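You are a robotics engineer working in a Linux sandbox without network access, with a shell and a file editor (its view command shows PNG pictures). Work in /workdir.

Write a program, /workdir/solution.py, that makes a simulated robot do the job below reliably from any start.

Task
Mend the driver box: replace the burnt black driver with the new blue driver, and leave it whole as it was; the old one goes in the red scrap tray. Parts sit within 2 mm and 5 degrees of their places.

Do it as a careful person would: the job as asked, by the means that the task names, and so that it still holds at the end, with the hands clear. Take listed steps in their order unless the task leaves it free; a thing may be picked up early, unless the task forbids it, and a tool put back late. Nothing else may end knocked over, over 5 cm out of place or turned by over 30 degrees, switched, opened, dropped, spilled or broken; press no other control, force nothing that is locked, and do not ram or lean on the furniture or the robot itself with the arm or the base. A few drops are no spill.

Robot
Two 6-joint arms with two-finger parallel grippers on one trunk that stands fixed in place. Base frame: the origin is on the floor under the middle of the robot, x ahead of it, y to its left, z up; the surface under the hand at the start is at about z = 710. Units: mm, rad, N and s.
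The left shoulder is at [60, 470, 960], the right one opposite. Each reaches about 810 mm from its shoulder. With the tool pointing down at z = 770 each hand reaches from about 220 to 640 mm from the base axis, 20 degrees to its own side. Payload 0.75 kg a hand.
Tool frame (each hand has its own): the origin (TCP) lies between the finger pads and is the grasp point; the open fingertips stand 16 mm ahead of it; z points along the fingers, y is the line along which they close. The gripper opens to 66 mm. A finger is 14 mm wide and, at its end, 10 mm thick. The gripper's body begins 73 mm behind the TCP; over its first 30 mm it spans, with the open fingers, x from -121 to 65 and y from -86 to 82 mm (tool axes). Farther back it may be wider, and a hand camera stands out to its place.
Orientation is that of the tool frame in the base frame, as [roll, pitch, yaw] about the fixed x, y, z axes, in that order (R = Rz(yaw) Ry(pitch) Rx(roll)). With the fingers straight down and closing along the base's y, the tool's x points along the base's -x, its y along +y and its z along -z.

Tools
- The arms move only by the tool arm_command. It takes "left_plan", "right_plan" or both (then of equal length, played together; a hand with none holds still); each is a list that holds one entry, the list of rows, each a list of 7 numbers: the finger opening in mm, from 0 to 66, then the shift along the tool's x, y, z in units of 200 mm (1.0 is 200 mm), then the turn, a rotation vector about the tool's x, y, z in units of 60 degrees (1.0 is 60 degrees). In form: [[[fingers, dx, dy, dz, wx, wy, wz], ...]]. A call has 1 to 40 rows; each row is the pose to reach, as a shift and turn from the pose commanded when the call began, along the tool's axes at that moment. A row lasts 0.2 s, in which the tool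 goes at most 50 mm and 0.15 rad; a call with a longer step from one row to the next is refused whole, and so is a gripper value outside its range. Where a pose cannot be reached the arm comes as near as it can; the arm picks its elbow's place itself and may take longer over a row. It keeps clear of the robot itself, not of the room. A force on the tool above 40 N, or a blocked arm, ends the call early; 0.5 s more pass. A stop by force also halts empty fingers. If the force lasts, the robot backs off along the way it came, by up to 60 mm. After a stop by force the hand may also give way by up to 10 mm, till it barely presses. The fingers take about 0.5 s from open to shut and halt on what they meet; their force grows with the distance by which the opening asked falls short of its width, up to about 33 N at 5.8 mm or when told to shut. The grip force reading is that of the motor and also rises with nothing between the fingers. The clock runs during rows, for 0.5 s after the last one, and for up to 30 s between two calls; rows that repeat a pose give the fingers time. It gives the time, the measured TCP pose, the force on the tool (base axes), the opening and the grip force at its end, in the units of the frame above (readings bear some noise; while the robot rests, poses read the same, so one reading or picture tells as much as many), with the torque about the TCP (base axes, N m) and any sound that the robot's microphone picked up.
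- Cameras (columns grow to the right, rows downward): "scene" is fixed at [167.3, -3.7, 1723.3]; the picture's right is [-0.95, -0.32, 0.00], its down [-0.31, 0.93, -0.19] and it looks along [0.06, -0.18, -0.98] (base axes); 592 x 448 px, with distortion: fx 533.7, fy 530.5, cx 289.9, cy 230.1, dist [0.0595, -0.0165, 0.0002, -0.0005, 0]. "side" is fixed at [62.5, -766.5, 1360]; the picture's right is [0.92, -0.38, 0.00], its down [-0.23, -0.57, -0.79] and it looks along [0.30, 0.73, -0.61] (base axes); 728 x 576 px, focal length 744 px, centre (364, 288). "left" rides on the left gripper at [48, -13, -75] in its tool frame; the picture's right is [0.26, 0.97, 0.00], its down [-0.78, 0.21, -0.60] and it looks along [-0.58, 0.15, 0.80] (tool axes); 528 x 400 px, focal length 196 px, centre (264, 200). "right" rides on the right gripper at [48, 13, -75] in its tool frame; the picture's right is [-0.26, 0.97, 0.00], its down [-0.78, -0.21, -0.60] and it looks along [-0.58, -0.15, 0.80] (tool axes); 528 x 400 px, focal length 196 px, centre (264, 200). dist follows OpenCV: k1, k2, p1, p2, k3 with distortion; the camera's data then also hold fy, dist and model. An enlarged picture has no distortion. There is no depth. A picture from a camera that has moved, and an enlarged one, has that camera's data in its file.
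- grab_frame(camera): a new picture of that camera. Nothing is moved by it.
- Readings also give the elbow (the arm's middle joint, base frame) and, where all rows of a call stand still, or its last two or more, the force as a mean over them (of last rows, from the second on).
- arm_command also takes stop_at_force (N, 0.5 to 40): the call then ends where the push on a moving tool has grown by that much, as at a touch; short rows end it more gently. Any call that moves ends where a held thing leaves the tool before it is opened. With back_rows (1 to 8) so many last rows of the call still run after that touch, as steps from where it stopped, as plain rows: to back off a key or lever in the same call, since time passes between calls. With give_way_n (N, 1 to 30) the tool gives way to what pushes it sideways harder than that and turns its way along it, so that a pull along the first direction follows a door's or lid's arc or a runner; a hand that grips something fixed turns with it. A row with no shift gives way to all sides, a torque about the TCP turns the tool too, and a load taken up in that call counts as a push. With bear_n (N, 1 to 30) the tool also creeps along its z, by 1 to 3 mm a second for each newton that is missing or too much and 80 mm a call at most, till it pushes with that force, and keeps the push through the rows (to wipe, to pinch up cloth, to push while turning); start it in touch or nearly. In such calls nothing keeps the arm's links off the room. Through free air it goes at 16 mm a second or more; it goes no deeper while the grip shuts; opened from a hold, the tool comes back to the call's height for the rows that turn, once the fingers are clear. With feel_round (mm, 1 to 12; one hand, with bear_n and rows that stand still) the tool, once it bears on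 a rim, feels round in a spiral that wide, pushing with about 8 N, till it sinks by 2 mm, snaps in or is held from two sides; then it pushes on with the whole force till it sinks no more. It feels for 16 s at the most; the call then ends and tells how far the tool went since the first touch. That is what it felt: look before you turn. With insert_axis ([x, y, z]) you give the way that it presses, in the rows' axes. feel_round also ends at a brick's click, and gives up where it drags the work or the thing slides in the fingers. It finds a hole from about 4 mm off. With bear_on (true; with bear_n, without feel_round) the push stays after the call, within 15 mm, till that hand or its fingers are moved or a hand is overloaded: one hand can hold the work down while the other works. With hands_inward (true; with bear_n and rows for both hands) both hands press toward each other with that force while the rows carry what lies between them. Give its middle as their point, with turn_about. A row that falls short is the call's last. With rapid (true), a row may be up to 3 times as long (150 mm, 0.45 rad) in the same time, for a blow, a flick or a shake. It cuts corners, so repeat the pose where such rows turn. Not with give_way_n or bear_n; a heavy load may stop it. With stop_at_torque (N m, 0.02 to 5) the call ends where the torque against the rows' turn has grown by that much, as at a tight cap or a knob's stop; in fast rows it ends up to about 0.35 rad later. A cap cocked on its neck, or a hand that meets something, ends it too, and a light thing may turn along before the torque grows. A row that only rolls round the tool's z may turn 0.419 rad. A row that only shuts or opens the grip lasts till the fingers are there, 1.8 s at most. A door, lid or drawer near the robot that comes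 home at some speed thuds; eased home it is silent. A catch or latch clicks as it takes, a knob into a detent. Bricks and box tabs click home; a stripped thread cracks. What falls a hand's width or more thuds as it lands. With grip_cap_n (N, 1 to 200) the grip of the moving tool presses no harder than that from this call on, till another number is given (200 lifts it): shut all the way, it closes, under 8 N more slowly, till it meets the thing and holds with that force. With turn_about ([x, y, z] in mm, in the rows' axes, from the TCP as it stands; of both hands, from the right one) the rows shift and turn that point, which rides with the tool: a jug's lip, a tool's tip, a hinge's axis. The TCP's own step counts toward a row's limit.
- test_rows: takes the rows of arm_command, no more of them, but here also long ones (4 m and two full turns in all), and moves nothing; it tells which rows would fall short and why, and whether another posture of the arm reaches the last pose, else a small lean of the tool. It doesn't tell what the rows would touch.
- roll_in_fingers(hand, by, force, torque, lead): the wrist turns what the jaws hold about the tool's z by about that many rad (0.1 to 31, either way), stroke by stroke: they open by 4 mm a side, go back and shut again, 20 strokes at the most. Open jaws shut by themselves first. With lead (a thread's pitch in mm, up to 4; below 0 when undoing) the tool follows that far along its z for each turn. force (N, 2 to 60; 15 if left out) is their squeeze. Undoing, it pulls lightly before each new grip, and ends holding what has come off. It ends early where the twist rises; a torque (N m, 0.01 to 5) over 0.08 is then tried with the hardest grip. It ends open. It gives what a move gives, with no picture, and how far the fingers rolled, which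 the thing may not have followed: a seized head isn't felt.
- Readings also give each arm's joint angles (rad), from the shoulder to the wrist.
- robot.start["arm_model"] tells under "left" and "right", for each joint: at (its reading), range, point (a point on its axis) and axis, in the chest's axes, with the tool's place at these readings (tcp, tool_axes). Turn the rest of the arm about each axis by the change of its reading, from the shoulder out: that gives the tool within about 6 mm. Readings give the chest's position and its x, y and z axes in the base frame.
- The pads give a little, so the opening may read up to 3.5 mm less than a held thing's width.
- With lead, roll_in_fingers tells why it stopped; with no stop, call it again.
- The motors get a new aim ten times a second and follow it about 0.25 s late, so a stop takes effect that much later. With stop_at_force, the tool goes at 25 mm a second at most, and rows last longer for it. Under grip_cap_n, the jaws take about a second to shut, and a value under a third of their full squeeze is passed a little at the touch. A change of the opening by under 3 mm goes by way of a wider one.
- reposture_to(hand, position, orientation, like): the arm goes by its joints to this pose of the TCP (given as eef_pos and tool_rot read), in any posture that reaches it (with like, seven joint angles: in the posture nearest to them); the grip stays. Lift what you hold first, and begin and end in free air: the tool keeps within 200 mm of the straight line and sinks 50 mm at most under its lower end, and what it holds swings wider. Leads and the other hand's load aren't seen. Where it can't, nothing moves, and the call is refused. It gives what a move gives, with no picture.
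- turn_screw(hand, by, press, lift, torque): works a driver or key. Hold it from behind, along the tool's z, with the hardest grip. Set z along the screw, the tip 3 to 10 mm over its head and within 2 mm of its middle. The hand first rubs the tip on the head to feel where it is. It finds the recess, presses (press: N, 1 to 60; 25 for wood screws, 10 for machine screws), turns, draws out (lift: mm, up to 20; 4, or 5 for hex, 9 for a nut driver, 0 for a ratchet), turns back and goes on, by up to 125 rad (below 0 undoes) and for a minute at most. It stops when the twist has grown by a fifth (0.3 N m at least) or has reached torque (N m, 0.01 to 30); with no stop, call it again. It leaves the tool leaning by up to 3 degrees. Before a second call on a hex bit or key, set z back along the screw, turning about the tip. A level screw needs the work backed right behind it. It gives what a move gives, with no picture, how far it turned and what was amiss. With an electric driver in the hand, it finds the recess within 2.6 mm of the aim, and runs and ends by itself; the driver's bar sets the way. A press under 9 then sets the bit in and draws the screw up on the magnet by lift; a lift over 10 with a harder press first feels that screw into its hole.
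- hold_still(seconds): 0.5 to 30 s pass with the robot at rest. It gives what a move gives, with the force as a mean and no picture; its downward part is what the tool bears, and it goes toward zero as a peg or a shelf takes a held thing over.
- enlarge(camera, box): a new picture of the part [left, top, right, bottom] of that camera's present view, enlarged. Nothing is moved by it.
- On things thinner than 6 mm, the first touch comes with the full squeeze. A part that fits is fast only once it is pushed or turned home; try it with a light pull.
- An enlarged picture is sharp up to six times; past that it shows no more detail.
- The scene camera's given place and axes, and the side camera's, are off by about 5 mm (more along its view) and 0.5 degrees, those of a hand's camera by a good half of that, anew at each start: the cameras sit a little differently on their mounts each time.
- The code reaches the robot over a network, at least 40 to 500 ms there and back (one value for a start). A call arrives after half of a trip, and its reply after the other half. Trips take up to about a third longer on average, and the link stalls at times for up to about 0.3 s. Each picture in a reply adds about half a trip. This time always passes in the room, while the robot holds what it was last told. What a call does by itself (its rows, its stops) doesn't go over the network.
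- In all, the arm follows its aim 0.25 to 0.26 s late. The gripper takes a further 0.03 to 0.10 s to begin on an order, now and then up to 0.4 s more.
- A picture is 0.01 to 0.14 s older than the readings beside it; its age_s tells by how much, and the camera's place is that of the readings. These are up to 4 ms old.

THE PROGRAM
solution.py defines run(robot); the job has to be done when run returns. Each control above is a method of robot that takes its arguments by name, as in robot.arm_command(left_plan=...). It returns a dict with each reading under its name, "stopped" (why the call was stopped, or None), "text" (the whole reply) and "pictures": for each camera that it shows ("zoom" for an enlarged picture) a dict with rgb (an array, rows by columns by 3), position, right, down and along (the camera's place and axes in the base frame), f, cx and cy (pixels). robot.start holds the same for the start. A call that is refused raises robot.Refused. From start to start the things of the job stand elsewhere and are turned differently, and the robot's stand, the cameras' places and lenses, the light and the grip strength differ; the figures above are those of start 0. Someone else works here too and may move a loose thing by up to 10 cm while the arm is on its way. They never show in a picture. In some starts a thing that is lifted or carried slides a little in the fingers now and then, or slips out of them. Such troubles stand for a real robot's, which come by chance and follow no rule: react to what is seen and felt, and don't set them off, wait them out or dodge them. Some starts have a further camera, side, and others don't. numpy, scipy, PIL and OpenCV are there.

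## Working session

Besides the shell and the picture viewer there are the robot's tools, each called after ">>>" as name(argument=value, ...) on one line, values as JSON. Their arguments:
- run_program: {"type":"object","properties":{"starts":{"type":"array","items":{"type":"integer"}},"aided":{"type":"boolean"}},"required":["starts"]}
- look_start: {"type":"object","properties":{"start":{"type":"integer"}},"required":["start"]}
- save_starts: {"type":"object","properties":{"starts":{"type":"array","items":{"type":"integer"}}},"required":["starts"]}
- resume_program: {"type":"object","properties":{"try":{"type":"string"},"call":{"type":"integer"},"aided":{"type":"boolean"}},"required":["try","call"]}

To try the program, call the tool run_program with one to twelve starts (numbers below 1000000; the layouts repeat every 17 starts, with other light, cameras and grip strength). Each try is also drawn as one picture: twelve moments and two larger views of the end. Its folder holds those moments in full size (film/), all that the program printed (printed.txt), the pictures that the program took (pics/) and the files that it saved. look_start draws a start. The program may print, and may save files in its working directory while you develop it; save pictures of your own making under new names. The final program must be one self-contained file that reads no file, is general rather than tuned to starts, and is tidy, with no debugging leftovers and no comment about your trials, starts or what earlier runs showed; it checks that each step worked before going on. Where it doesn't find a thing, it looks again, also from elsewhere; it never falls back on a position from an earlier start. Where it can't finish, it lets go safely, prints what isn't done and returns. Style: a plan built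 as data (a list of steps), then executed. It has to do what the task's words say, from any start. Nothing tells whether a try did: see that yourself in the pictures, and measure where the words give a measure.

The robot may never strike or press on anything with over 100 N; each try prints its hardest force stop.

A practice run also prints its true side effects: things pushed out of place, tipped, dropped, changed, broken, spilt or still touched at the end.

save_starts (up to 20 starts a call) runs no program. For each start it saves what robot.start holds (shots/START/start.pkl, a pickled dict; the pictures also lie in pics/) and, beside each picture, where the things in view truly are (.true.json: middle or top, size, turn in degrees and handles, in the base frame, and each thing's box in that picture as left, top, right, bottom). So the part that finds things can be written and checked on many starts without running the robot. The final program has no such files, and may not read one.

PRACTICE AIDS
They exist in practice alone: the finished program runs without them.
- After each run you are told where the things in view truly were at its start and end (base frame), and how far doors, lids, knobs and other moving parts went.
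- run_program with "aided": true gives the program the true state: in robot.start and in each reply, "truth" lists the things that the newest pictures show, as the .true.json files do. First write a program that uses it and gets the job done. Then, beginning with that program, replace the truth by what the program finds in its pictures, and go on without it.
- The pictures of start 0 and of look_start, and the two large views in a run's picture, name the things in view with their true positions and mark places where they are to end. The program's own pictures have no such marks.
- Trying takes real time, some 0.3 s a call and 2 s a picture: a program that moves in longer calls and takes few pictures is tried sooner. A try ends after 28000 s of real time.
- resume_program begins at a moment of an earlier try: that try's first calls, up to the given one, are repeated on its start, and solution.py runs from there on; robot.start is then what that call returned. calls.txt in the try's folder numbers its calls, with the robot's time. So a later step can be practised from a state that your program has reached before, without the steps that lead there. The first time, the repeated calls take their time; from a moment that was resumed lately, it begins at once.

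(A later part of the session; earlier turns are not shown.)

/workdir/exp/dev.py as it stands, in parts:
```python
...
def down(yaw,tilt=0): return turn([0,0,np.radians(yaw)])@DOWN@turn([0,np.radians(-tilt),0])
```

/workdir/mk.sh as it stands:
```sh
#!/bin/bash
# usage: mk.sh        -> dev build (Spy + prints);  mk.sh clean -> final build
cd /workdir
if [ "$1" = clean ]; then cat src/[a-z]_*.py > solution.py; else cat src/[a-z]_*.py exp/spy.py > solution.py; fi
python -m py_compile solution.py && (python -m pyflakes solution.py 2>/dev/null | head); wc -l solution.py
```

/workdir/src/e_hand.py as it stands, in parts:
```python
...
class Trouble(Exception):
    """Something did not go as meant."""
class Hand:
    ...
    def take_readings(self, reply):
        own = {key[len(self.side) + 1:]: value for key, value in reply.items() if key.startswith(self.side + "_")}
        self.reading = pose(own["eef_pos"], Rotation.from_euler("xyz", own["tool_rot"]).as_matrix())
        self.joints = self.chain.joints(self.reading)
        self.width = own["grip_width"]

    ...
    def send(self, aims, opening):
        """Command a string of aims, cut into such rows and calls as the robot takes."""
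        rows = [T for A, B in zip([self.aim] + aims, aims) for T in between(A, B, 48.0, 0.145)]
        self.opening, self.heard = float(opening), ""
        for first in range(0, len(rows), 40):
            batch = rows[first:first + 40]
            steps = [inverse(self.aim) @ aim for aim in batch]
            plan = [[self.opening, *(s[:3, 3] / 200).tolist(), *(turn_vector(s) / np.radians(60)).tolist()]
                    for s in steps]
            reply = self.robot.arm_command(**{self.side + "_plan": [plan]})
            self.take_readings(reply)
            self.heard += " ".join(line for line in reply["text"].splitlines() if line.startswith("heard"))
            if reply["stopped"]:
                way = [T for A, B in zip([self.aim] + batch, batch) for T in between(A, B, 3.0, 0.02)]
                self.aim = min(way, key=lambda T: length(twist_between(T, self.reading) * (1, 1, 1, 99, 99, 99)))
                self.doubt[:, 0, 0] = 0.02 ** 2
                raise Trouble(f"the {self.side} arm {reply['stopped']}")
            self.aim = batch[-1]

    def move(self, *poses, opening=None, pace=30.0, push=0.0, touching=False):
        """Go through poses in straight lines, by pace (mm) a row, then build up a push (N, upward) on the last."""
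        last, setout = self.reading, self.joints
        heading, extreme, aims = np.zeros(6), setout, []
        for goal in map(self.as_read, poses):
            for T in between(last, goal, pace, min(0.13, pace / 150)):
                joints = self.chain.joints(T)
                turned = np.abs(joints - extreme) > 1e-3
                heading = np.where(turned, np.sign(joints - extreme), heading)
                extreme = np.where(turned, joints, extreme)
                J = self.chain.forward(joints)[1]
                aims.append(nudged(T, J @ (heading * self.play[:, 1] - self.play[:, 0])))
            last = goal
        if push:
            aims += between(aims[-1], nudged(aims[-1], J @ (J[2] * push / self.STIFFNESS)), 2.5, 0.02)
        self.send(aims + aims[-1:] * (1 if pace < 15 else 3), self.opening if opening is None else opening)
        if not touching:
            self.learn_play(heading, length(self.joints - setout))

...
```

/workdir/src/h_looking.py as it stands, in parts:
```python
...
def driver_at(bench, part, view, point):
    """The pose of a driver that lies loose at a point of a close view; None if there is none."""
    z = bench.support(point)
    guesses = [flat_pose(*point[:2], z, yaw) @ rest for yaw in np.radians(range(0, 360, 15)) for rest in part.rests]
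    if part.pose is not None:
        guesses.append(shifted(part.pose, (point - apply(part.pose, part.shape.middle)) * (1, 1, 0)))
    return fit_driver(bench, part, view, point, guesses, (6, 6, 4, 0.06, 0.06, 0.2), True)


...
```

```bash
cd /workdir; head -230 runs/012_start14/printed.txt | cut -c1-220
```

```text
    1   5.0 move l 18 (300 340 1020 y130 t155) miss [-1.9 0.1 2.2 | -1.0 -0.6 0.1] w 65.7 
    2   9.4 move r 15 (300 -340 1020 y-130 t155) miss [-0.3 0.7 3.9 | 0.3 -0.8 0.1] w 65.9 
    3   9.4 pattern BOX_PATTERN [('0.53', '(394 -54 752 y0 t0)'), ('0.40', '(316 -54 752 y-180 t0)'), ('0.31', '(736 -6 752 y-18 t0)')]
    3   9.4 box fit 0.97 375 [-0.8 -1.4 1.2 | 0.4 0.4 -0.3]
    3   9.4 box fit 0.17 59 [3.3 -0.5 0.6 | -0.0 -0.0 -0.3]
    3   9.4 box fit 0.18 38 [1.2 23.2 0.1 | -0.1 0.0 4.7]
    3   9.4 table spots 102
    4  16.9 move l 22 (326 -17 936 y150 t160) miss [-0.2 -1.1 -12.2 | 1.9 -0.6 -0.1] w 65.7 
    5  16.9 fingers left True [ 5.58 -2.91 -3.65]
    6  16.9 box fit 0.52 188 [-3.1 0.3 2.4 | 1.5 0.5 -0.0]
    7  16.9 pattern BOX_PATTERN [('0.44', '(405 -55 752 y-0 t0)'), ('0.35', '(399 65 752 y6 t0)'), ('0.22', '(405 -127 752 y-0 t0)')]
    7  16.9 box fit 0.98 319 [-1.9 0.2 2.2 | 1.5 0.2 0.1]
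    7  16.9 box fit 0.34 122 [3.3 -20.5 3.3 | 0.2 1.0 -4.9]
    7  16.9 box fit 0.71 176 [-1.9 21.8 0.7 | 1.1 0.1 -0.0]
    7  16.9 bias left [-10.4 4.3 -3.4 | -1.5 -0.2 -0.1]
    8  26.4 move l 21 (300 340 1020 y130 t155) miss [-1.6 -0.6 6.2 | -1.5 -1.2 0.2] w 65.7 
    9  32.1 move r 21 (349 -54 947 y180 t170) miss [2.3 -4.2 -12.7 | -2.0 0.5 0.1] w 65.9 
   10  32.1 fingers right True [ 5.9  -0.12 -1.49]
   11  32.1 box fit 0.98 304 [6.7 -18.3 -0.7 | -0.5 1.9 -3.5]
   11  32.1 bias right [-13.5 13.3 -1.0 | 0.5 -1.9 3.5]
   11  32.1 pattern SCRAP_PATTERN [('0.85', '(340 -255 710 y-180 t0)')]
   11  32.1 pattern SCRAP_PATTERN [('0.55', '(340 -245 710 y-180 t0)')]
   11  32.1 pattern SCRAP_PATTERN [('0.69', '(345 -245 710 y-180 t0)')]
   11  32.1 pattern SPARES_PATTERN [('0.82', '(345 135 710 y-6 t0)')]
   11  32.1 pattern SPARES_PATTERN [('0.61', '(345 135 710 y-6 t0)')]
   11  32.1 pattern SPARES_PATTERN [('0.65', '(345 135 710 y-6 t0)')]
   11  32.1 pattern LEAFLET_PATTERN [('0.57', '(550 -165 710 y0 t0)')]
   11  32.1 pattern LEAFLET_PATTERN [('0.52', '(560 -175 710 y3 t0)')]
   11  32.1 pattern LEAFLET_PATTERN [('0.41', '(560 -170 710 y6 t0)')]
   12  43.2 move r 21 (300 -340 1020 y-130 t155) miss [-1.2 3.3 7.9 | 1.5 -1.4 -0.4] w 65.9 
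   14  43.2 driver fits ['0.71+0.87 n162 (451 148 711 y-80 t1)', '0.71+0.88 n163 (451 148 711 y-80 t1)', '0.71+0.88 n163 (452 148 710 y-80 t1)', '0.52+0.33 n56 (451 148 710 y-97 t6)']
   14  43.2 loose new driver scene True (452 148 710 y-80 t0) [([463.0, 144.0, 722.0], -80.0, 0)]
done: find the box, the trays and the new driver
   14  43.2 carry hood right grasp (0 0 34 y90 t180) firm True to (463 -265 710 y0 t0) True
   15  51.5 move r 25 (393 -55 846 y90 t180) miss [1.2 -4.8 -12.9 | -1.7 0.5 0.2] w 65.9 
   16  51.5 box fit 0.98 524 [0.5 3.6 0.7 | -0.5 -0.2 0.2]
   16  51.5 bias right [-13.7 8.9 -1.8 | 1.1 -1.7 3.4]
   17  54.3 move r 1 (393 -55 810 y90 t180) miss [-0.8 1.2 -0.3 | -0.2 0.4 0.0] w 65.9 
   18  54.3 box fit 0.99 643 [0.2 -0.3 0.1 | 0.0 0.1 -0.0]
   18  54.3 bias right [-14.0 9.2 -1.9 | 1.0 -1.8 3.4]
   19  57.5 move r 1 (393 -55 786 y90 t180) miss [2.1 0.3 1.5 | 0.5 -0.5 0.1] w 65.9 
   20  58.9 move r 1 (393 -55 798 y90 t180) miss [-0.9 -2.1 -2.9 | -0.4 0.5 -0.3] w 65.9 
   21  60.5 move r 1 (392 -56 785 y90 t180) miss [1.3 -0.6 -0.0 | -0.1 -0.0 -0.1] w 65.9 
   22  61.7 move r 1 (393 -56 785 y90 t180) miss [-0.0 -0.1 -0.9 | -0.1 -0.1 -0.0] w 65.9 
   [24] ['heard: pop'] None
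   24  65.7 move r 1 (393 -56 785 y90 t180) miss [0.3 0.5 4.2 | -0.0 -0.1 0.0] w 47.5 4
   25  67.5 move r 1 (393 -55 826 y90 t180) miss [-0.3 -1.1 -2.8 | -0.5 0.1 -0.1] w 47.5 
   26  67.5 hood fit 0.91 448 [-0.4 1.6 1.7 | 0.1 -0.5 -0.0]
   26  67.5 hold [-0.4 1.6 1.7 | 0.1 -0.5 -0.0]
   26  67.5 carry hood right grasp (1 -2 32 y90 t179) firm True to (463 -265 710 y0 t0) True
   27  72.5 move r 11 (464 -267 787 y90 t179) miss [-0.6 0.9 1.8 | 0.5 -0.1 -0.1] w 47.5 
   28  74.4 move r 1 (464 -267 754 y90 t179) miss [0.2 0.6 -0.4 | 0.1 0.0 -0.0] w 47.5 
   29  76.2 move r 1 (464 -267 738 y90 t179) miss [1.3 0.8 7.0 | 0.2 -0.3 -0.3] w 47.5 
   30  77.4 move r 1 (465 -266 745 y90 t180) miss [0.2 0.1 -0.1 | 0.0 0.0 0.0] w 47.5 
   32  81.1 move r 1 (465 -266 790 y90 t180) miss [-0.2 -0.1 1.0 | -0.2 0.1 -0.1] w 66.1 
   33  81.1 hood fit 0.95 400 [0.0 1.2 -4.3 | 0.5 -0.1 0.0]
   33  81.1 bias right [-14.0 9.2 -0.5 | 0.4 -1.4 3.4]
   33  81.1 loose hood right True (464 -264 710 y-0 t0) [([479.0, -272.0, 727.0], 0.0, 0)]
done: take the hood off and set it down
   34  88.1 move r 12 (376 -58 873 y180 t170) miss [-0.8 -0.6 -0.3 | -0.7 -0.2 -0.1] w 66.1 
   35  88.1 box fit 0.91 192 [-2.6 -3.5 0.5 | -0.1 0.1 -0.2]
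   35  88.1 bias right [-11.6 12.5 -1.0 | 0.5 -1.5 3.6]
   35  88.1 slots ('good', None, 'good', 'good')
done: find the burnt driver
   35  88.1 carry burnt driver right grasp (2 0 28 y180 t175) firm True to (340 -255 714 y30 t0) True
   36  91.9 move r 6 (395 -74 843 y180 t175) miss [0.2 -0.2 1.5 | 0.6 -0.3 -0.2] w 24.0 
   37  91.9 box fit 0.78 380 [-1.0 1.1 1.7 | -0.5 0.7 0.5]
   37  91.9 bias right [-11.9 10.5 -2.8 | 1.0 -2.2 3.1]
   38  94.3 move r 1 (395 -74 807 y180 t175) miss [1.3 2.0 -2.1 | 0.3 -0.2 0.1] w 24.0 
   39  94.3 box fit 0.85 420 [0.0 -0.2 0.6 | 0.3 -0.3 -0.0]
   39  94.3 bias right [-11.7 10.9 -3.3 | 0.7 -1.9 3.1]
   40  97.5 move r 1 (395 -74 783 y180 t175) miss [-0.6 0.1 -0.0 | -0.4 0.3 0.1] w 24.0 
   41  98.7 move r 1 (395 -74 783 y180 t175) miss [-0.1 -1.0 -0.7 | -0.1 -0.0 0.1] w 24.0 
   43 102.7 move r 1 (394 -74 784 y180 t175) miss [0.0 0.1 -0.2 | -0.1 0.1 0.0] w 11.6 4
   44 105.2 move r 1 (394 -74 784 y180 t175) miss [0.1 0.1 1.4 | -0.0 -0.1 0.1] w 11.6 6
   45 108.0 move r 1 (394 -74 784 y180 t175) miss [1.3 0.4 3.7 | 0.2 0.2 0.0] w 11.6 8
   46 111.2 move r 1 (394 -74 784 y180 t175) miss [0.7 0.5 3.1 | -0.0 -0.1 0.1] w 11.6 10
   [47] ['heard: pop'] None
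   47 115.0 move r 1 (394 -74 784 y180 t175) miss [2.9 1.7 5.8 | 0.4 -0.1 0.0] w 11.6 13
   48 116.8 move r 1 (395 -74 823 y180 t175) miss [-1.1 -1.4 -3.5 | -0.4 0.4 0.1] w 11.6 
   48 116.8 carry burnt driver right grasp (2 0 28 y180 t175) firm True to (340 -255 714 y30 t0) True
   49 122.1 move r 14 (342 -254 782 y-150 t175) miss [0.5 -0.5 1.1 | 0.3 -0.1 -0.4] w 11.6 
   50 122.1 pattern SCRAP_PATTERN [('0.52', '(345 -255 710 y-180 t0)')]
   51 124.4 move r 1 (342 -254 754 y-150 t175) miss [-1.6 -0.9 -1.0 | -0.3 0.3 0.4] w 11.6 
   52 126.3 move r 1 (342 -254 738 y-150 t175) miss [1.3 1.5 5.7 | 0.2 -0.1 -0.0] w 11.6 
   53 127.5 move r 1 (343 -252 744 y-150 t175) miss [0.1 0.3 0.1 | 0.1 0.1 -0.1] w 11.6 
   55 131.3 move r 1 (344 -252 789 y-150 t175) miss [1.7 1.4 1.8 | 0.1 -0.1 0.1] w 23.5 
   56 131.3 driver fits ['0.79+0.75 n46 (342 -252 711 y31 t6)', '0.79+0.74 n45 (342 -252 711 y31 t6)', '0.57+0.70 n42 (328 -259 724 y-60 t94)', '0.57+0.49 n30 (329 -261 724 y120 t95)']
   56 131.3 bias right [-11.7 10.9 -0.5 | -5.5 -3.1 3.1]
   56 131.3 loose burnt driver right True (344 -260 714 y31 t0) [([355.0, -258.0, 726.0], 31.0, 0)]
done: put the burnt driver in the scrap tray
   56 131.3 carry new driver left grasp (1 0 27 y180 t180) firm True to (288 15 710 y0 t0) False
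   57 141.0 move r 18 (300 -340 1020 y-130 t155) miss [-3.3 0.0 4.1 | 0.6 -0.9 0.2] w 23.5 
   58 147.4 move l 25 (452 147 797 y100 t180) miss [-4.3 0.6 -12.1 | 1.3 1.0 -0.0] w 24.5 
   59 147.4 driver fits ['0.69+0.92 n243 (451 150 710 y-81 t1)', '0.69+0.91 n243 (451 150 710 y-81 t1)', '0.69+0.86 n246 (451 150 710 y-81 t1)', '0.44+0.27 n57 (437 145 715 y-80 t79)']
   59 147.4 bias left [-10.4 4.3 -3.7 | -0.7 -0.6 -0.1]
   59 147.4 loose new driver left True (451 151 710 y-81 t0) [([463.0, 144.0, 722.0], -80.0, 0)]
   60 150.7 move l 1 (451 150 761 y99 t180) miss [2.9 -1.8 3.5 | -0.4 -0.6 0.1] w 24.5 
   61 150.7 driver fits ['0.68+0.86 n288 (451 151 709 y-81 t0)', '0.68+0.86 n288 (451 151 709 y-81 t0)', '0.68+0.86 n290 (451 151 709 y-81 t0)', '0.51+0.31 n95 (452 151 708 y-69 t1)']
   61 150.7 bias left [-10.4 4.3 -3.1 | -0.9 -0.6 -0.1]
   61 150.7 loose new driver left True (451 151 710 y-81 t0) [([463.0, 144.0, 722.0], -80.0, 0)]
   62 155.2 move l 1 (451 150 737 y99 t180) miss [-1.1 0.1 0.3 | -0.1 -0.0 -0.1] w 24.5 
   63 156.3 move l 1 (450 150 738 y99 t180) miss [-0.2 -0.4 -0.1 | -0.0 0.1 0.1] w 24.5 
   65 159.9 move l 1 (451 150 777 y99 t180) miss [-1.7 0.8 -4.4 | 0.3 0.3 0.1] w 11.9 
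   66 159.9 driver fits ['0.70+0.88 n303 (450 152 747 y-81 t0)']
   66 159.9 hold [-0.1 0.8 1.0 | 0.1 -0.2 -0.1]
   66 159.9 carry new driver left grasp (1 -1 26 y-180 t180) firm True to (288 15 710 y0 t0) False
   67 168.7 move l 11 (290 14 776 y-180 t180) miss [-1.8 1.4 -0.7 | -0.0 -0.4 0.0] w 11.9 
   68 170.3 move l 1 (290 14 748 y-180 t180) miss [2.2 -0.5 1.5 | -0.0 -0.1 -0.1] w 11.9 
   69 172.3 move l 1 (290 14 732 y-180 t180) miss [2.2 -1.6 8.0 | -0.4 -0.2 -0.1] w 11.9 
   70 173.4 move l 1 (292 12 740 y-180 t179) miss [0.4 0.6 0.9 | 0.3 0.1 -0.0] w 11.9 
   72 177.0 move l 1 (293 12 786 y-180 t180) miss [-0.3 2.3 -4.5 | 0.7 0.4 -0.0] w 23.5 
   73 177.0 driver fits ['0.65+0.82 n219 (291 13 710 y-0 t1)', '0.65+0.82 n217 (291 13 710 y-0 t1)', '0.65+0.82 n218 (291 13 710 y-0 t1)', '0.44+0.32 n83 (293 14 708 y12 t2)']
   73 177.0 bias left [-10.4 4.3 -3.6 | -1.2 0.2 -0.1]
   73 177.0 loose new driver left True (290 13 710 y-0 t0) [([302.0, 9.0, 722.0], 1.0, 0)]
   73 177.0 carry new driver right grasp (1 0 27 y180 t180) firm True to (393 -74 755 y-0 t0) True
   74 185.7 move l 24 (300 340 1020 y130 t155) miss [1.0 0.1 5.9 | -1.0 -0.7 -0.2] w 23.5 
   75 192.1 move r 25 (291 13 797 y180 t180) miss [-1.1 -1.8 -12.7 | -1.5 -0.1 0.0] w 23.5 
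   76 192.1 driver fits ['0.63+0.88 n229 (293 5 712 y1 t6)', '0.63+0.87 n226 (293 5 712 y1 t6)', '0.63+0.87 n227 (293 5 712 y1 t6)', '0.36+0.41 n41 (279 7 722 y-86 t73)']
   76 192.1 bias right [-11.7 10.9 -1.9 | 0.7 -1.8 3.1]
   76 192.1 loose new driver right True (292 12 710 y1 t0) [([302.0, 9.0, 722.0], 1.0, 0)]
   77 195.4 move r 1 (293 12 761 y-179 t180) miss [1.0 -1.2 -1.2 | -0.3 -0.0 -0.1] w 23.5 
   78 195.4 driver fits ['0.61+0.86 n302 (292 13 711 y0 t0)', '0.61+0.86 n300 (292 13 711 y0 t0)', '0.61+0.87 n302 (292 13 711 y0 t0)', '0.34+0.30 n62 (294 28 721 y-1 t77)']
   78 195.4 bias right [-11.7 10.9 -2.6 | 0.6 -1.3 3.1]
   78 195.4 loose new driver right True (292 13 710 y0 t0) [([302.0, 9.0, 722.0], 1.0, 0)]
   79 198.9 move r 1 (293 13 737 y-180 t180) miss [1.2 0.1 -0.1 | 0.0 -0.2 0.0] w 23.5 
   80 200.2 move r 1 (294 13 737 y-180 t180) miss [-0.1 -0.0 -0.2 | -0.0 0.1 0.0] w 23.5 
   82 203.9 move r 1 (293 13 777 y-180 t180) miss [-1.0 -2.3 -3.8 | -0.4 0.4 0.0] w 11.8 
   83 203.9 driver fits ['0.70+0.92 n291 (289 10 747 y0 t1)']
   83 203.9 hold [-1.1 0.3 0.4 | 0.5 0.5 -0.2]
   83 203.9 carry new driver right grasp (2 -0 27 y-180 t179) firm True to (393 -74 755 y-0 t0) True
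   84 208.1 move r 8 (395 -74 822 y180 t179) miss [-0.2 1.6 2.7 | 0.5 0.1 -0.1] w 11.8 
   85 208.1 driver fits ['0.62+0.93 n305 (393 -73 798 y-0 t1)']
   85 208.1 hold [-1.1 -0.3 0.5 | 0.6 0.9 -0.2]
   85 208.1 box fit 0.83 778 [-0.7 -0.5 -0.2 | -0.1 0.7 -0.3]
   85 208.1 bias right [-11.7 11.4 -2.4 | 0.7 -2.0 3.4]
   85 208.1 offset [0.0 1.7 43.0 | 0.7 -0.2 0.2]
   86 211.0 move r 1 (395 -74 797 y180 t179) miss [-0.5 -0.9 -0.2 | 0.1 -0.1 0.1] w 11.8 
   87 212.7 move r 1 (395 -74 786 y180 t179) miss [1.2 1.8 1.6 | 0.2 -0.1 0.0] w 11.8 
   88 212.7 driver fits ['0.57+0.94 n271 (395 -72 761 y-0 t1)']
   88 212.7 hold [-1.0 0.3 0.9 | 0.4 0.3 0.0]
   88 212.7 box fit 0.87 775 [-0.1 0.7 0.2 | 0.0 0.0 -0.1]
   88 212.7 bias right [-11.6 10.8 -2.6 | 0.7 -2.0 3.4]
   88 212.7 offset [1.5 1.8 6.2 | -0.0 -0.7 0.3]
   89 215.2 move r 1 (394 -76 797 y180 t179) miss [-0.4 -0.2 -2.6 | -0.4 0.4 -0.1] w 11.8 
   90 216.8 move r 1 (394 -76 786 y180 t179) miss [-0.3 0.8 1.2 | -0.0 0.0 0.2] w 11.8 
   91 216.8 driver fits ['0.50+0.94 n280 (392 -75 760 y-0 t0)']
   91 216.8 hold [-1.1 -0.2 0.7 | 0.3 0.6 0.1]
   91 216.8 box fit 0.89 725 [0.1 -0.1 0.0 | 0.0 0.0 0.0]
   91 216.8 bias right [-11.7 10.9 -2.6 | 0.7 -2.1 3.4]
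   91 216.8 offset [-1.7 -0.8 5.4 | -0.1 0.3 0.2]
   92 219.4 move r 1 (395 -75 797 y180 t179) miss [0.4 1.9 1.0 | 0.2 -0.1 -0.1] w 11.8 
   93 221.2 move r 1 (395 -75 786 y180 t179) miss [-1.0 0.7 0.8 | 0.1 0.1 -0.0] w 11.8 
   94 221.2 driver fits ['0.52+0.93 n271 (392 -74 760 y-0 t0)']
   94 221.2 hold [-1.1 0.1 0.6 | 0.3 0.1 0.1]
   94 221.2 box fit 0.89 744 [-0.1 0.1 -0.2 | -0.1 0.0 -0.0]
   94 221.2 bias right [-11.6 10.8 -2.4 | 0.7 -2.1 3.4]
   94 221.2 offset [-0.8 0.2 5.3 | 0.1 -0.4 0.0]
   [95] ['heard: snap'] None
   95 225.4 move r 1 (395 -74 782 y180 t180) miss [0.9 0.0 -0.5 | 0.1 0.3 0.2] w 11.8 -8
   96 229.2 move r 1 (395 -74 782 y180 t180) miss [0.6 -0.3 -0.5 | 0.2 -0.3 0.1] w 11.8 -13
   97 230.4 move r 1 (395 -74 781 y180 t180) miss [-0.1 0.1 0.1 | 0.0 0.0 0.0] w 11.8 
   98 230.4 driver fits ['0.51+0.95 n258 (393 -74 755 y-0 t0)']
   98 230.4 hold [-1.3 0.1 1.0 | 0.4 0.1 0.1]
   98 230.4 box fit 0.88 687 [-0.1 -0.1 0.0 | 0.0 -0.0 -0.0]
   98 230.4 bias right [-11.5 10.8 -2.5 | 0.7 -2.1 3.4]
   98 230.4 offset [-0.2 0.2 -0.1 | 0.3 -0.3 0.1]
   99 232.7 move r 1 (395 -74 781 y180 t180) miss [-0.1 0.1 0.2 | 0.0 0.0 0.0] w 11.8 
  101 236.4 move r 1 (395 -74 826 y180 t180) miss [0.4 0.5 -1.2 | -0.2 0.2 0.0] w 23.9 
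  102 236.4 box fit 0.80 401 [0.1 -0.4 -0.3 | -0.1 -0.2 0.1]
  102 236.4 bias right [-11.4 11.1 -2.2 | 0.7 -1.9 3.3]
done: plug the new driver in
  102 236.4 carry hood right grasp (0 0 34 y90 t180) firm True to (393 -55 752 y-0 t0) True
  103 242.4 move r 10 (464 -264 804 y90 t180) miss [0.6 2.0 0.6 | 0.3 0.2 0.3] w 66.0 
  104 242.4 hood fit 0.95 379 [2.9 2.2 -1.5 | 0.2 -0.2 -0.0]
  104 242.4 bias right [-11.4 11.1 -0.6 | 0.5 -1.7 3.3]
  104 242.4 loose hood right True (467 -262 710 y-0 t0) [([479.0, -272.0, 727.0], 0.0, 0)]
  105 245.1 move r 1 (467 -262 768 y90 t180) miss [-1.5 -0.1 -0.7 | 0.2 0.1 -0.0] w 66.0 
  106 245.1 hood fit 0.94 446 [0.5 -0.1 0.5 | 0.1 0.0 -0.0]
  106 245.1 bias right [-11.4 11.1 -1.2 | 0.4 -1.7 3.3]
  106 245.1 loose hood right True (467 -263 710 y-0 t0) [([479.0, -272.0, 727.0], 0.0, 0)]
  107 247.9 move r 1 (467 -263 744 y90 t180) miss [0.6 -0.3 0.6 | 0.1 -0.0 -0.2] w 66.0 
  108 249.1 move r 1 (468 -263 745 y89 t180) miss [0.1 -0.1 -0.4 | 0.0 0.0 0.0] w 66.0 
  110 252.8 move r 1 (467 -263 784 y90 t180) miss [0.6 -0.1 0.8 | 0.0 -0.3 -0.1] w 47.4 
  111 252.8 hood fit 0.61 318 [-0.5 0.7 0.0 | 0.3 -0.1 0.1]
  111 252.8 hood fit 0.59 293 [-0.3 15.8 -0.3 | 8.9 -0.2 0.2]
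  111 252.8 hood fit 0.61 319 [-0.4 0.7 0.0 | 0.3 -0.1 0.1]
  111 252.8 hood fit 0.61 316 [-0.5 -4.4 -0.3 | -8.3 -0.1 0.1]
  111 252.8 hood fit 0.60 313 [-0.4 5.8 5.7 | 8.9 -0.2 0.2]
  111 252.8 hood fit 0.61 319 [-0.5 0.7 6.0 | 0.3 -0.1 0.1]
  111 252.8 hood fit 0.59 309 [-0.5 -4.4 5.7 | -8.3 -0.1 0.1]
  111 252.8 hold [-0.5 0.7 0.0 | 0.3 -0.1 0.1]
  111 252.8 carry hood right grasp (1 -0 34 y90 t180) firm True to (393 -55 752 y-0 t0) True
   [112] [] stopped in row 10 (right hand): the held thing left the tool; the commanded pose is now the measured one
trying to put the hood back: the right arm stopped in row 10 (right hand): the held thing left the tool; the commanded pose is now the measured one
the hood slipped out of the fingers
  113 265.1 move r 24 (300 -340 1020 y-130 t155) miss [-4.3 0.5 9.0 | 0.8 -1.6 -0.8] w 0.3 
  114 265.1 pattern BOX_PATTERN [('0.49', '(394 -54 752 y-0 t0)'), ('0.33', '(460 -54 752 y6 t0)'), ('0.32', '(400 72 752 y-6 t0)')]
  114 265.1 box fit 0.91 242 [-1.0 -1.4 4.2 | 0.1 0.1 -0.0]
  114 265.1 box fit 0.13 34 [-4.4 -0.6 0.2 | 0.0 0.0 -5.7]
  114 265.1 box fit 0.17 48 [-0.7 2.7 0.4 | -0.0 -0.0 1.5]
  114 265.1 table spots 96
  115 271.9 move l 22 (285 -30 921 y165 t150) miss [-0.6 0.8 -10.3 | 1.4 -0.8 0.0] w 66.5 
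  116 271.9 box fit 0.92 153 [0.6 -0.2 -0.1 | -0.2 -0.5 -0.0]
  116 271.9 bias left [-9.7 3.8 -2.5 | -0.9 0.7 -0.1]
  117 278.4 move l 22 (300 340 1020 y130 t155) miss [-0.6 -2.6 5.7 | -1.3 -1.0 0.0] w 66.5 
  118 284.1 move r 21 (346 -54 946 y180 t170) miss [6.7 -3.0 -15.4 | -2.4 0.8 0.4] w 66.0 
  119 284.1 box fit 0.87 173 [1.1 -2.1 0.5 | -0.2 -0.2 -0.1]
  119 284.1 bias right [-11.9 12.4 -1.5 | 0.6 -1.5 3.4]
  119 284.1 pattern SCRAP_PATTERN [('0.84', '(340 -255 710 y-180 t0)')]
  119 284.1 pattern SCRAP_PATTERN [('0.43', '(335 -245 710 y-6 t0)')]
  119 284.1 pattern SCRAP_PATTERN [('0.72', '(345 -245 710 y-180 t0)')]
  119 284.1 pattern SPARES_PATTERN [('0.82', '(345 135 710 y-6 t0)')]
  119 284.1 pattern SPARES_PATTERN [('0.73', '(345 135 710 y-174 t0)')]
  119 284.1 pattern SPARES_PATTERN [('0.59', '(345 135 710 y-6 t0)')]
  119 284.1 pattern LEAFLET_PATTERN [('0.57', '(550 -165 710 y0 t0)')]
  119 284.1 pattern LEAFLET_PATTERN [('0.48', '(565 -170 710 y3 t0)')]
  119 284.1 pattern LEAFLET_PATTERN [('0.44', '(560 -170 710 y0 t0)')]
  120 292.6 move r 21 (300 -340 1020 y-130 t155) miss [-6.2 2.2 5.3 | 1.5 -1.7 -0.8] w 66.0 
  121 292.6 pattern HOOD_PATTERN [('0.51', '(514 -228 710 y-6 t0)'), ('0.51', '(179 -473 710 y-42 t0)'), ('0.50', '(189 32 710 y-6 t0)')]
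  121 292.6 hood fit 0.72 126 [5.1 2.4 -8.7 | 6.3 2.2 4.9]
  121 292.6 hood fit 0.14 21 [-16.5 -8.7 2.3 | -0.3 -0.1 -1.5]
  121 292.6 hood fit 0.14 30 [3.4 -20.2 -0.1 | 0.6 -0.0 3.0]
  121 292.6 loose hood scene True (519 -226 710 y-1 t0) [([531.0, -229.0, 727.0], -1.0, 180)]
trying to put the hood back: no hand can carry the hood from where it is
  122 292.6 pattern BOX_PATTERN [('0.49', '(394 -54 752 y-0 t0)'), ('0.33', '(460 -54 752 y6 t0)'), ('0.32', '(400 72 752 y-6 t0)')]
  122 292.6 box fit 0.90 240 [-1.1 -1.4 4.2 | 0.1 0.1 0.1]
  122 292.6 box fit 0.13 34 [-4.4 -0.5 0.2 | 0.0 0.0 -5.7]
  122 292.6 box fit 0.20 55 [-0.9 2.7 0.6 | -0.0 0.0 1.4]
  122 292.6 table spots 95
```

View /workdir/runs/012_start14/film.png

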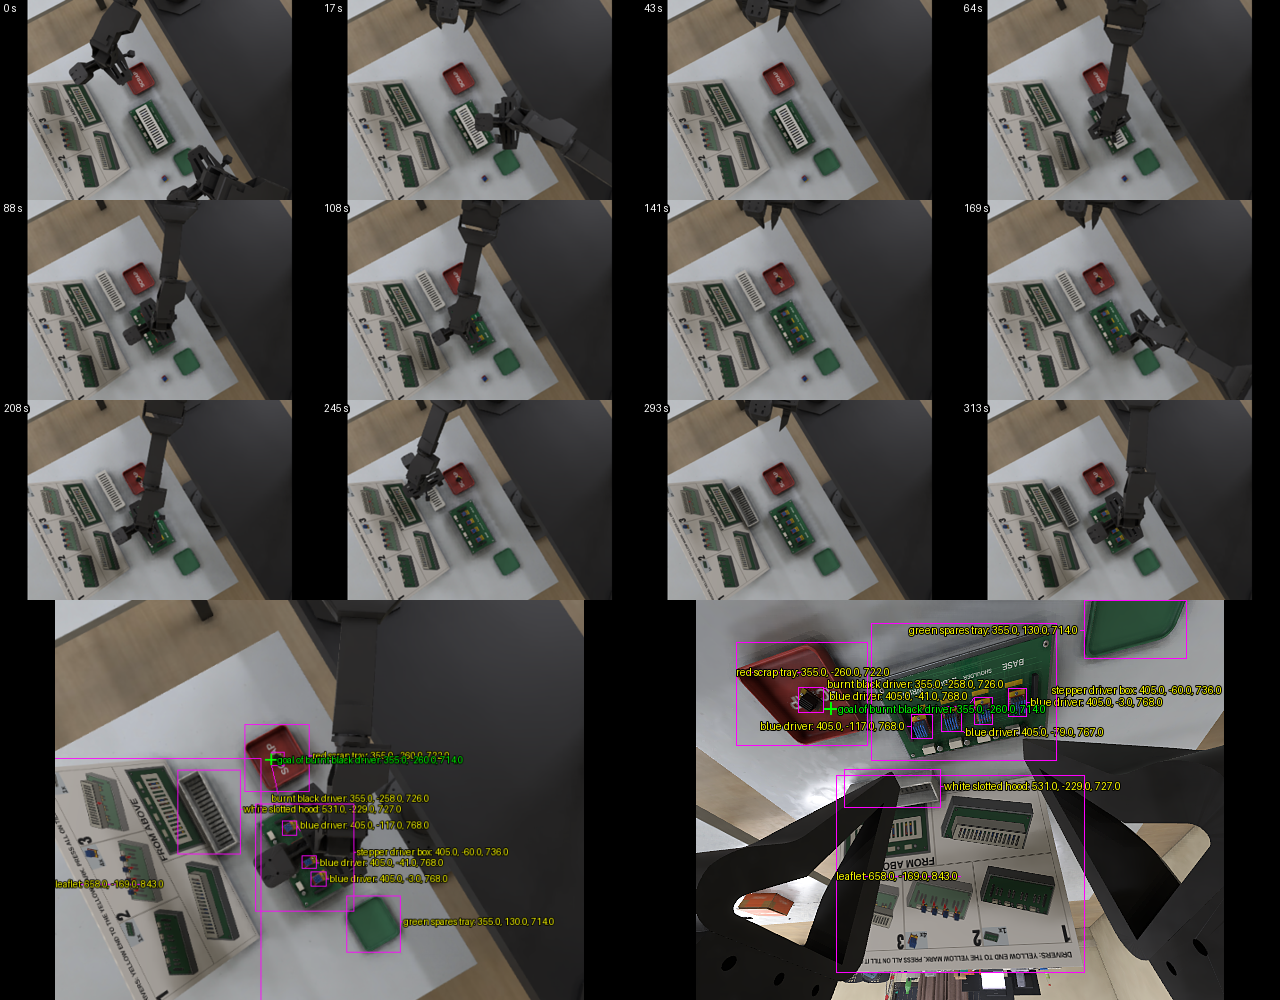

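```bash
cd /workdir
cat > /tmp/ed.py <<'E'
def sub(p,a,b,new):
    s=open(p).read(); i=s.index(a); j=s.index(b,i) if b else len(s); open(p,'w').write(s[:i]+new+s[j:])
def rep(p,a,b):
    s=open(p).read(); assert a in s,a; open(p,'w').write(s.replace(a,b))
E
cp /tmp/ed.py exp/ed.py; python - <<'E'
exec(open('/workdir/exp/ed.py').read())
sub('src/e_hand.py','            if reply["stopped"]:','    def move(','''            self.aim = batch[-1]
            if reply["stopped"]:
                self.aim = self.reading
                angles = Rotation.from_matrix(self.aim[:3, :3]).as_euler("xyz")
                self.take_readings(self.robot.reposture_to(hand=self.side, position=self.aim[:3, 3].tolist(),
                                                           orientation=angles.tolist()))
                raise Trouble(f"the {self.side} arm {reply['stopped']}")

''')
rep('src/h_looking.py','(6, 6, 4, 0.06, 0.06, 0.2)','(6, 6, 2, 0.015, 0.015, 0.2)')
rep('src/e_hand.py','pace=30.0','pace=40.0')
E
./mk.sh
```

```text
1696 solution.py
```

>>> run_program(starts=[0,7,13], aided=true)

```text
start 0: the program ran to its end; ended at 307 s after 115 calls; force stops 0; side effects: none; picture: runs/013_start0/film.png
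truly, at the start (base frame, mm): blue driver middle [305.0, -3.0, 768.0], turned -90.0 degrees; blue driver middle [305.0, -41.0, 768.0], turned -90.0 degrees; blue driver middle [299.0, 138.0, 726.0], turned -18.0 degrees; blue driver middle [305.0, -117.0, 768.0], turned -90.0 degrees; white slotted hood middle [305.0, -60.0, 770.0], turned -90.0 degrees; burnt black driver middle [305.0, -79.0, 768.0], turned -90.0 degrees; red scrap tray top [255.0, -260.0, 714.0], turned -90.0 degrees; red scrap tray middle [255.0, -260.0, 722.0], turned -90.0 degrees; stepper driver box middle [305.0, -60.0, 736.0], turned -90.0 degrees; green spares tray middle [267.0, 122.0, 714.0], turned -114.0 degrees; leaflet middle [590.0, -185.0, 843.0], turned -75.0 degrees
truly, at the end (base frame, mm): blue driver middle [307.0, 0.0, 768.0], turned -90.0 degrees; blue driver middle [307.0, -38.0, 768.0], turned -90.0 degrees; blue driver middle [271.0, 133.0, 726.0], turned -21.0 degrees; blue driver middle [308.0, -114.0, 768.0], turned -90.0 degrees; white slotted hood middle [411.0, -197.0, 727.0], turned -90.0 degrees; burnt black driver middle [260.0, -255.0, 726.0], turned -59.0 degrees; red scrap tray top [255.0, -260.0, 714.0], turned -90.0 degrees; green spares tray middle [268.0, 123.0, 714.0], turned -114.0 degrees; stepper driver box middle [308.0, -57.0, 736.0], turned -90.0 degrees; red scrap tray middle [255.0, -260.0, 722.0], turned -90.0 degrees; leaflet middle [590.0, -185.0, 843.0], turned -75.0 degrees
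3 0.4 4.3 | 0.8 -0.6 -0.2] w 65.7 
   98 273.9 move l 20 (292 151 802 y-107 t170) miss [-0.5 -1.1 -2.2 | 0.7 -0.9 -0.2] w 23.6 
   99 273.9 driver fits ['0.70+0.91 n256 (267 134 715 y71 t1)', '0.70+0.91 n256 (267 134 715 y71 t1)', '0.70+0.91 n254 (267 134 715 y71 t1)', '0.70+0.91 n255 (267 134 715 y71 t1)']
   99 273.9 bias left [-7.8 -0.4 1.2 | -0.3 -2.2 -5.5]
   99 273.9 loose new driver left True (265 133 714 y71 t0) [([271.0, 122.0, 726.0], 70.0, 0)]
   99 273.9 carry new driver left grasp (1 -1 29 y90 t175) firm False to (380 93 710 y180 t0) False
  100 282.6 move l 11 (267 134 803 y161 t175) miss [1.6 -2.3 1.4 | -0.3 -0.2 0.1] w 23.6 
  101 282.6 driver fits ['0.70+0.97 n274 (269 126 714 y71 t1)', '0.70+0.97 n274 (269 126 714 y71 t1)', '0.70+0.97 n274 (269 126 714 y71 t1)', '0.70+0.98 n275 (269 126 714 y71 t1)']
  101 282.6 bias left [-7.8 -0.4 1.2 | -0.6 -2.7 -5.5]
  101 282.6 loose new driver left True (270 126 714 y71 t0) [([271.0, 122.0, 726.0], 70.0, 0)]
  102 286.2 move l 1 (271 127 767 y161 t175) miss [-1.2 0.9 -1.1 | 0.4 0.2 -0.2] w 23.6 
  103 286.2 driver fits ['0.67+0.93 n262 (270 126 714 y71 t0)', '0.67+0.93 n262 (270 126 714 y71 t0)', '0.67+0.92 n259 (270 126 714 y71 t0)', '0.47+0.33 n74 (281 144 726 y161 t100)']
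  103 286.2 bias left [-7.8 -0.4 1.5 | -0.4 -2.6 -5.5]
  103 286.2 loose new driver left True (270 126 714 y71 t0) [([271.0, 122.0, 726.0], 70.0, 0)]
  104 289.9 move l 1 (272 127 743 y161 t175) miss [-0.0 -3.0 4.5 | -0.8 -0.0 0.1] w 23.7 
  105 291.3 move l 1 (272 127 755 y161 t175) miss [-0.7 3.6 -5.8 | 0.8 0.3 -0.2] w 23.5 
  106 292.7 move l 1 (272 129 740 y161 t175) miss [0.6 -2.8 7.4 | -0.7 0.0 -0.4] w 23.3 
  107 293.9 move l 1 (272 127 755 y161 t175) miss [-0.4 2.5 -2.5 | 0.6 0.1 0.3] w 23.6 
  108 295.7 move l 1 (271 130 737 y161 t175) miss [1.5 -7.7 7.7 | -1.6 -0.4 0.1] w 24.2 
  109 297.1 move l 1 (272 127 755 y161 t175) miss [0.5 3.1 -2.7 | 0.6 -0.0 0.2] w 24.1 
  110 298.9 move l 1 (270 132 736 y161 t175) miss [0.2 1.8 1.6 | 0.3 0.6 -0.2] w 24.3 
  111 300.2 move l 1 (271 134 737 y161 t174) miss [-0.1 0.0 0.1 | 0.0 0.0 0.0] w 24.3 
  113 303.2 move l 1 (270 134 738 y161 t174) miss [0.0 0.0 0.0 | 0.0 0.0 0.0] w 22.7 
  115 307.3 move l 1 (271 133 783 y161 t175) miss [0.3 1.1 -2.4 | 0.4 -0.3 0.0] w 24.3 
trying to plug the new driver in: the fingers shut to 23 mm, which is not on the new driver
not done: plug the new driver in; put the hood back; move the hands clear
calls 115 pics 29 robot time 307.3 real 329 cpu 37

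start 7: the program ran to its end; ended at 310 s after 137 calls; force stops 1, the hardest at 40 N; side effects: none; picture: runs/013_start7/film.png
truly, at the start (base frame, mm): blue driver middle [405.0, -3.0, 768.0], turned -90.0 degrees; blue driver middle [405.0, -41.0, 768.0], turned -90.0 degrees; blue driver middle [491.0, -83.0, 722.0], turned 146.0 degrees; blue driver middle [405.0, -117.0, 768.0], turned -90.0 degrees; white slotted hood middle [405.0, -60.0, 770.0], turned -90.0 degrees; burnt black driver middle [405.0, -79.0, 768.0], turned -90.0 degrees; red scrap tray top [355.0, -260.0, 714.0], turned -90.0 degrees; green spares tray middle [355.0, 130.0, 714.0], turned -90.0 degrees; red scrap tray middle [355.0, -260.0, 722.0], turned -90.0 degrees; stepper driver box middle [405.0, -60.0, 736.0], turned -90.0 degrees; leaflet middle [631.0, -68.0, 843.0], turned -89.0 degrees
truly, at the end (base frame, mm): blue driver middle [406.0, -2.0, 768.0], turned -90.0 degrees; blue driver middle [406.0, -40.0, 768.0], turned -90.0 degrees; blue driver middle [281.0, -427.0, 721.0], turned 7.0 degrees; blue driver middle [407.0, -116.0, 768.0], turned -90.0 degrees; white slotted hood middle [477.0, -264.0, 727.0], turned -90.0 degrees; burnt black driver middle [359.0, -264.0, 726.0], turned -58.0 degrees; red scrap tray top [355.0, -259.0, 714.0], turned -91.0 degrees; stepper driver box middle [406.0, -59.0, 736.0], turned -90.0 degrees; green spares tray middle [355.0, 130.0, 714.0], turned -90.0 degrees; red scrap tray middle [355.0, -259.0, 722.0], turned -91.0 degrees; leaflet middle [631.0, -68.0, 843.0], turned -89.0 degrees
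 now the measured one
trying to plug the new driver in: the right arm stopped in row 5 (right hand): the force on the tool passed its limit at 40 N (the readings are from after the stop); the commanded pose is now the measured one
  127 284.8 move r 22 (300 -340 1020 y-130 t155) miss [-2.8 -2.5 -1.0 | 0.2 -0.2 0.2] w 24.9 
  128 284.8 pattern BOX_PATTERN [('0.47', '(406 -54 752 y1 t0)'), ('0.37', '(472 -60 752 y-5 t0)'), ('0.35', '(406 72 752 y1 t0)')]
  128 284.8 box fit 0.57 130 [-3.5 -3.5 2.5 | -0.1 -0.1 0.0]
  128 284.8 box fit 0.10 18 [1.3 0.1 0.1 | -0.0 0.0 3.0]
  128 284.8 box fit 0.17 40 [-4.1 -6.3 -0.0 | -0.0 -0.0 0.0]
  128 284.8 table spots 118
  129 291.2 move l 22 (300 -30 919 y165 t150) miss [0.8 1.1 -13.8 | 2.1 -0.3 0.1] w 66.1 
  130 291.2 box fit 0.86 156 [-0.1 0.2 0.4 | 0.1 0.0 0.1]
  130 291.2 bias left [-9.1 -2.3 -1.1 | -1.7 0.1 -0.1]
  131 297.5 move l 23 (300 340 1020 y130 t155) miss [-1.2 -0.7 3.4 | -1.2 -0.8 0.6] w 66.1 
   [132] ['heard: thud'] None
  132 303.1 move r 21 (357 -53 952 y180 t170) miss [-3.9 4.0 -28.0 | -2.3 1.3 -0.1] w 65.6 
  133 303.1 box fit 0.84 175 [-0.5 -2.1 0.6 | -0.4 0.3 0.1]
  133 303.1 bias right [-2.2 -1.6 -1.0 | -1.8 -0.4 -0.6]
  133 303.1 pattern SCRAP_PATTERN [('0.82', '(355 -260 710 y-180 t0)')]
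  133 303.1 pattern SCRAP_PATTERN [('0.38', '(345 -250 710 y-180 t0)')]
  133 303.1 pattern SCRAP_PATTERN [('0.65', '(350 -250 710 y-180 t0)')]
  133 303.1 pattern SPARES_PATTERN [('0.81', '(350 135 710 y-174 t0)')]
  133 303.1 pattern SPARES_PATTERN [('0.70', '(355 130 710 y-174 t0)')]
  133 303.1 pattern SPARES_PATTERN [('0.62', '(350 130 710 y-174 t0)')]
  133 303.1 pattern LEAFLET_PATTERN [('0.63', '(535 -70 710 y3 t0)')]
  133 303.1 pattern LEAFLET_PATTERN [('0.46', '(545 -75 710 y6 t0)')]
  133 303.1 pattern LEAFLET_PATTERN [('0.41', '(540 -70 710 y3 t0)')]
  133 303.1 carry new driver right grasp (1 0 27 y180 t180) firm True to (403 -77 755 y1 t0) True
  134 308.5 move r 7 (301 -62 797 y-149 t180) miss [-0.1 2.8 1.1 | 0.7 -0.4 0.0] w 23.6 
  137 308.5 driver fits ['0.14+0.27 n22 (409 -30 752 y21 t0)', '0.16+0.33 n53 (407 -31 752 y-18 t0)', '0.16+0.28 n40 (408 -33 751 y-38 t0)', '0.17+0.25 n14 (410 -33 752 y42 t0)']
  137 308.5 loose new driver right False (301 -63 710 y31 t0) [([281.0, -427.0, 721.0], 97.0, 105)]
trying to plug the new driver in: the new driver is not where it was
not done: plug the new driver in; put the hood back; move the hands clear
calls 137 pics 33 robot time 308.5 real 361 cpu 40

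start 13: the program ran to its end; ended at 68 s after 28 calls; force stops 0; side effects: none; picture: runs/013_start13/film.png
truly, at the start (base frame, mm): blue driver middle [455.0, -53.0, 768.0], turned -90.0 degrees; blue driver middle [455.0, -91.0, 768.0], turned -90.0 degrees; blue driver middle [555.0, 23.0, 722.0], turned 77.0 degrees; blue driver middle [455.0, -167.0, 768.0], turned -90.0 degrees; white slotted hood middle [455.0, -110.0, 770.0], turned -90.0 degrees; burnt black driver middle [455.0, -129.0, 768.0], turned -90.0 degrees; red scrap tray top [405.0, -310.0, 714.0], turned -90.0 degrees; red scrap tray middle [405.0, -310.0, 722.0], turned -90.0 degrees; stepper driver box middle [455.0, -110.0, 736.0], turned -90.0 degrees; green spares tray middle [405.0, 80.0, 714.0], turned -90.0 degrees
truly, at the end (base frame, mm): blue driver middle [455.0, -53.0, 768.0], turned -90.0 degrees; blue driver middle [455.0, -91.0, 768.0], turned -90.0 degrees; blue driver middle [555.0, 23.0, 722.0], turned 77.0 degrees; blue driver middle [455.0, -167.0, 768.0], turned -90.0 degrees; white slotted hood middle [455.0, -110.0, 771.0], turned -90.0 degrees; burnt black driver middle [455.0, -129.0, 768.0], turned -90.0 degrees; red scrap tray top [405.0, -310.0, 714.0], turned -90.0 degrees; red scrap tray middle [405.0, -310.0, 722.0], turned -90.0 degrees; stepper driver box middle [455.0, -110.0, 736.0], turned -90.0 degrees; green spares tray middle [405.0, 80.0, 714.0], turned -90.0 degrees
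7 t0)', '0.73+0.86 n129 (545 20 710 y167 t0)', '0.49+0.25 n32 (545 21 710 y-111 t0)']
   15  40.8 loose new driver scene True (545 20 710 y167 t0) [([555.0, 23.0, 722.0], 167.0, 0)]
done: find the box, the trays and the new driver
   15  40.8 carry hood right grasp (0 0 34 y90 t180) firm True to (551 -253 710 y0 t0) True
   16  48.5 move r 25 (446 -113 846 y90 t180) miss [-3.8 -0.2 -11.5 | -1.8 0.6 0.1] w 65.9 
   17  48.5 box fit 0.96 555 [2.6 0.4 -0.2 | -0.3 -0.2 -0.1]
   17  48.5 bias right [-10.8 -5.7 -2.2 | 0.2 0.5 -0.2]
   18  50.8 move r 1 (446 -113 810 y90 t180) miss [0.8 0.5 1.7 | 0.3 -0.0 -0.3] w 65.9 
   19  50.8 box fit 0.95 621 [-0.3 0.1 -0.2 | 0.1 -0.1 -0.0]
   19  50.8 bias right [-10.5 -5.7 -2.0 | 0.1 0.6 -0.2]
   20  53.5 move r 1 (446 -113 786 y90 t180) miss [0.1 -0.1 -1.1 | -0.1 -0.2 -0.0] w 65.9 
   21  54.5 move r 1 (446 -114 785 y90 t180) miss [-0.1 0.4 -0.1 | 0.1 -0.0 -0.0] w 65.9 
   [23] ['heard: pop'] None
   23  58.2 move r 1 (446 -113 786 y90 t180) miss [0.4 0.4 1.5 | 0.0 0.2 0.0] w 47.1 4
   [24] [] stopped in row 5 (right hand): the held thing left the tool; the commanded pose is now the measured one
trying to take the hood off and set it down: the right arm stopped in row 5 (right hand): the held thing left the tool; the commanded pose is now the measured one
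the hood slipped out of the fingers
   26  67.5 move r 25 (300 -340 1020 y-130 t155) miss [-0.4 -0.1 0.8 | 0.2 -0.4 -0.2] w 0.0 
   27  67.5 pattern BOX_PATTERN [('0.57', '(442 -114 752 y-0 t0)'), ('0.34', '(442 12 752 y-0 t0)'), ('0.28', '(718 -288 752 y6 t0)')]
   27  67.5 box fit 0.52 80 [3.7 0.0 0.9 | 0.1 -0.3 0.1]
   27  67.5 box fit 0.21 32 [3.7 4.7 0.3 | -0.0 -0.1 0.5]
   27  67.5 box fit 0.80 37 [-1.8 6.0 -0.0 | 0.0 -0.0 -3.2]
   27  67.5 table spots 160
trying to take the hood off and set it down: no hand can get a view of the place
   28  67.5 pattern BOX_PATTERN [('0.55', '(442 -114 752 y2 t0)'), ('0.34', '(442 12 752 y2 t0)'), ('0.31', '(718 -288 752 y2 t0)')]
   28  67.5 box fit 0.54 83 [3.9 0.0 0.7 | 0.1 -0.3 -2.7]
   28  67.5 box fit 0.21 31 [3.5 4.4 0.3 | -0.0 -0.1 -2.6]
   28  67.5 box fit 0.83 38 [-1.9 10.2 -0.0 | -0.0 -0.0 -0.1]
   28  67.5 table spots 157
trying to take the hood off and set it down: no hand can get a view of the place
not done: take the hood off and set it down; find the burnt driver; put the burnt driver in the scrap tray; plug the new driver in; put the hood back; move the hands clear
calls 28 pics 13 robot time 67.5 real 83 cpu 12
```

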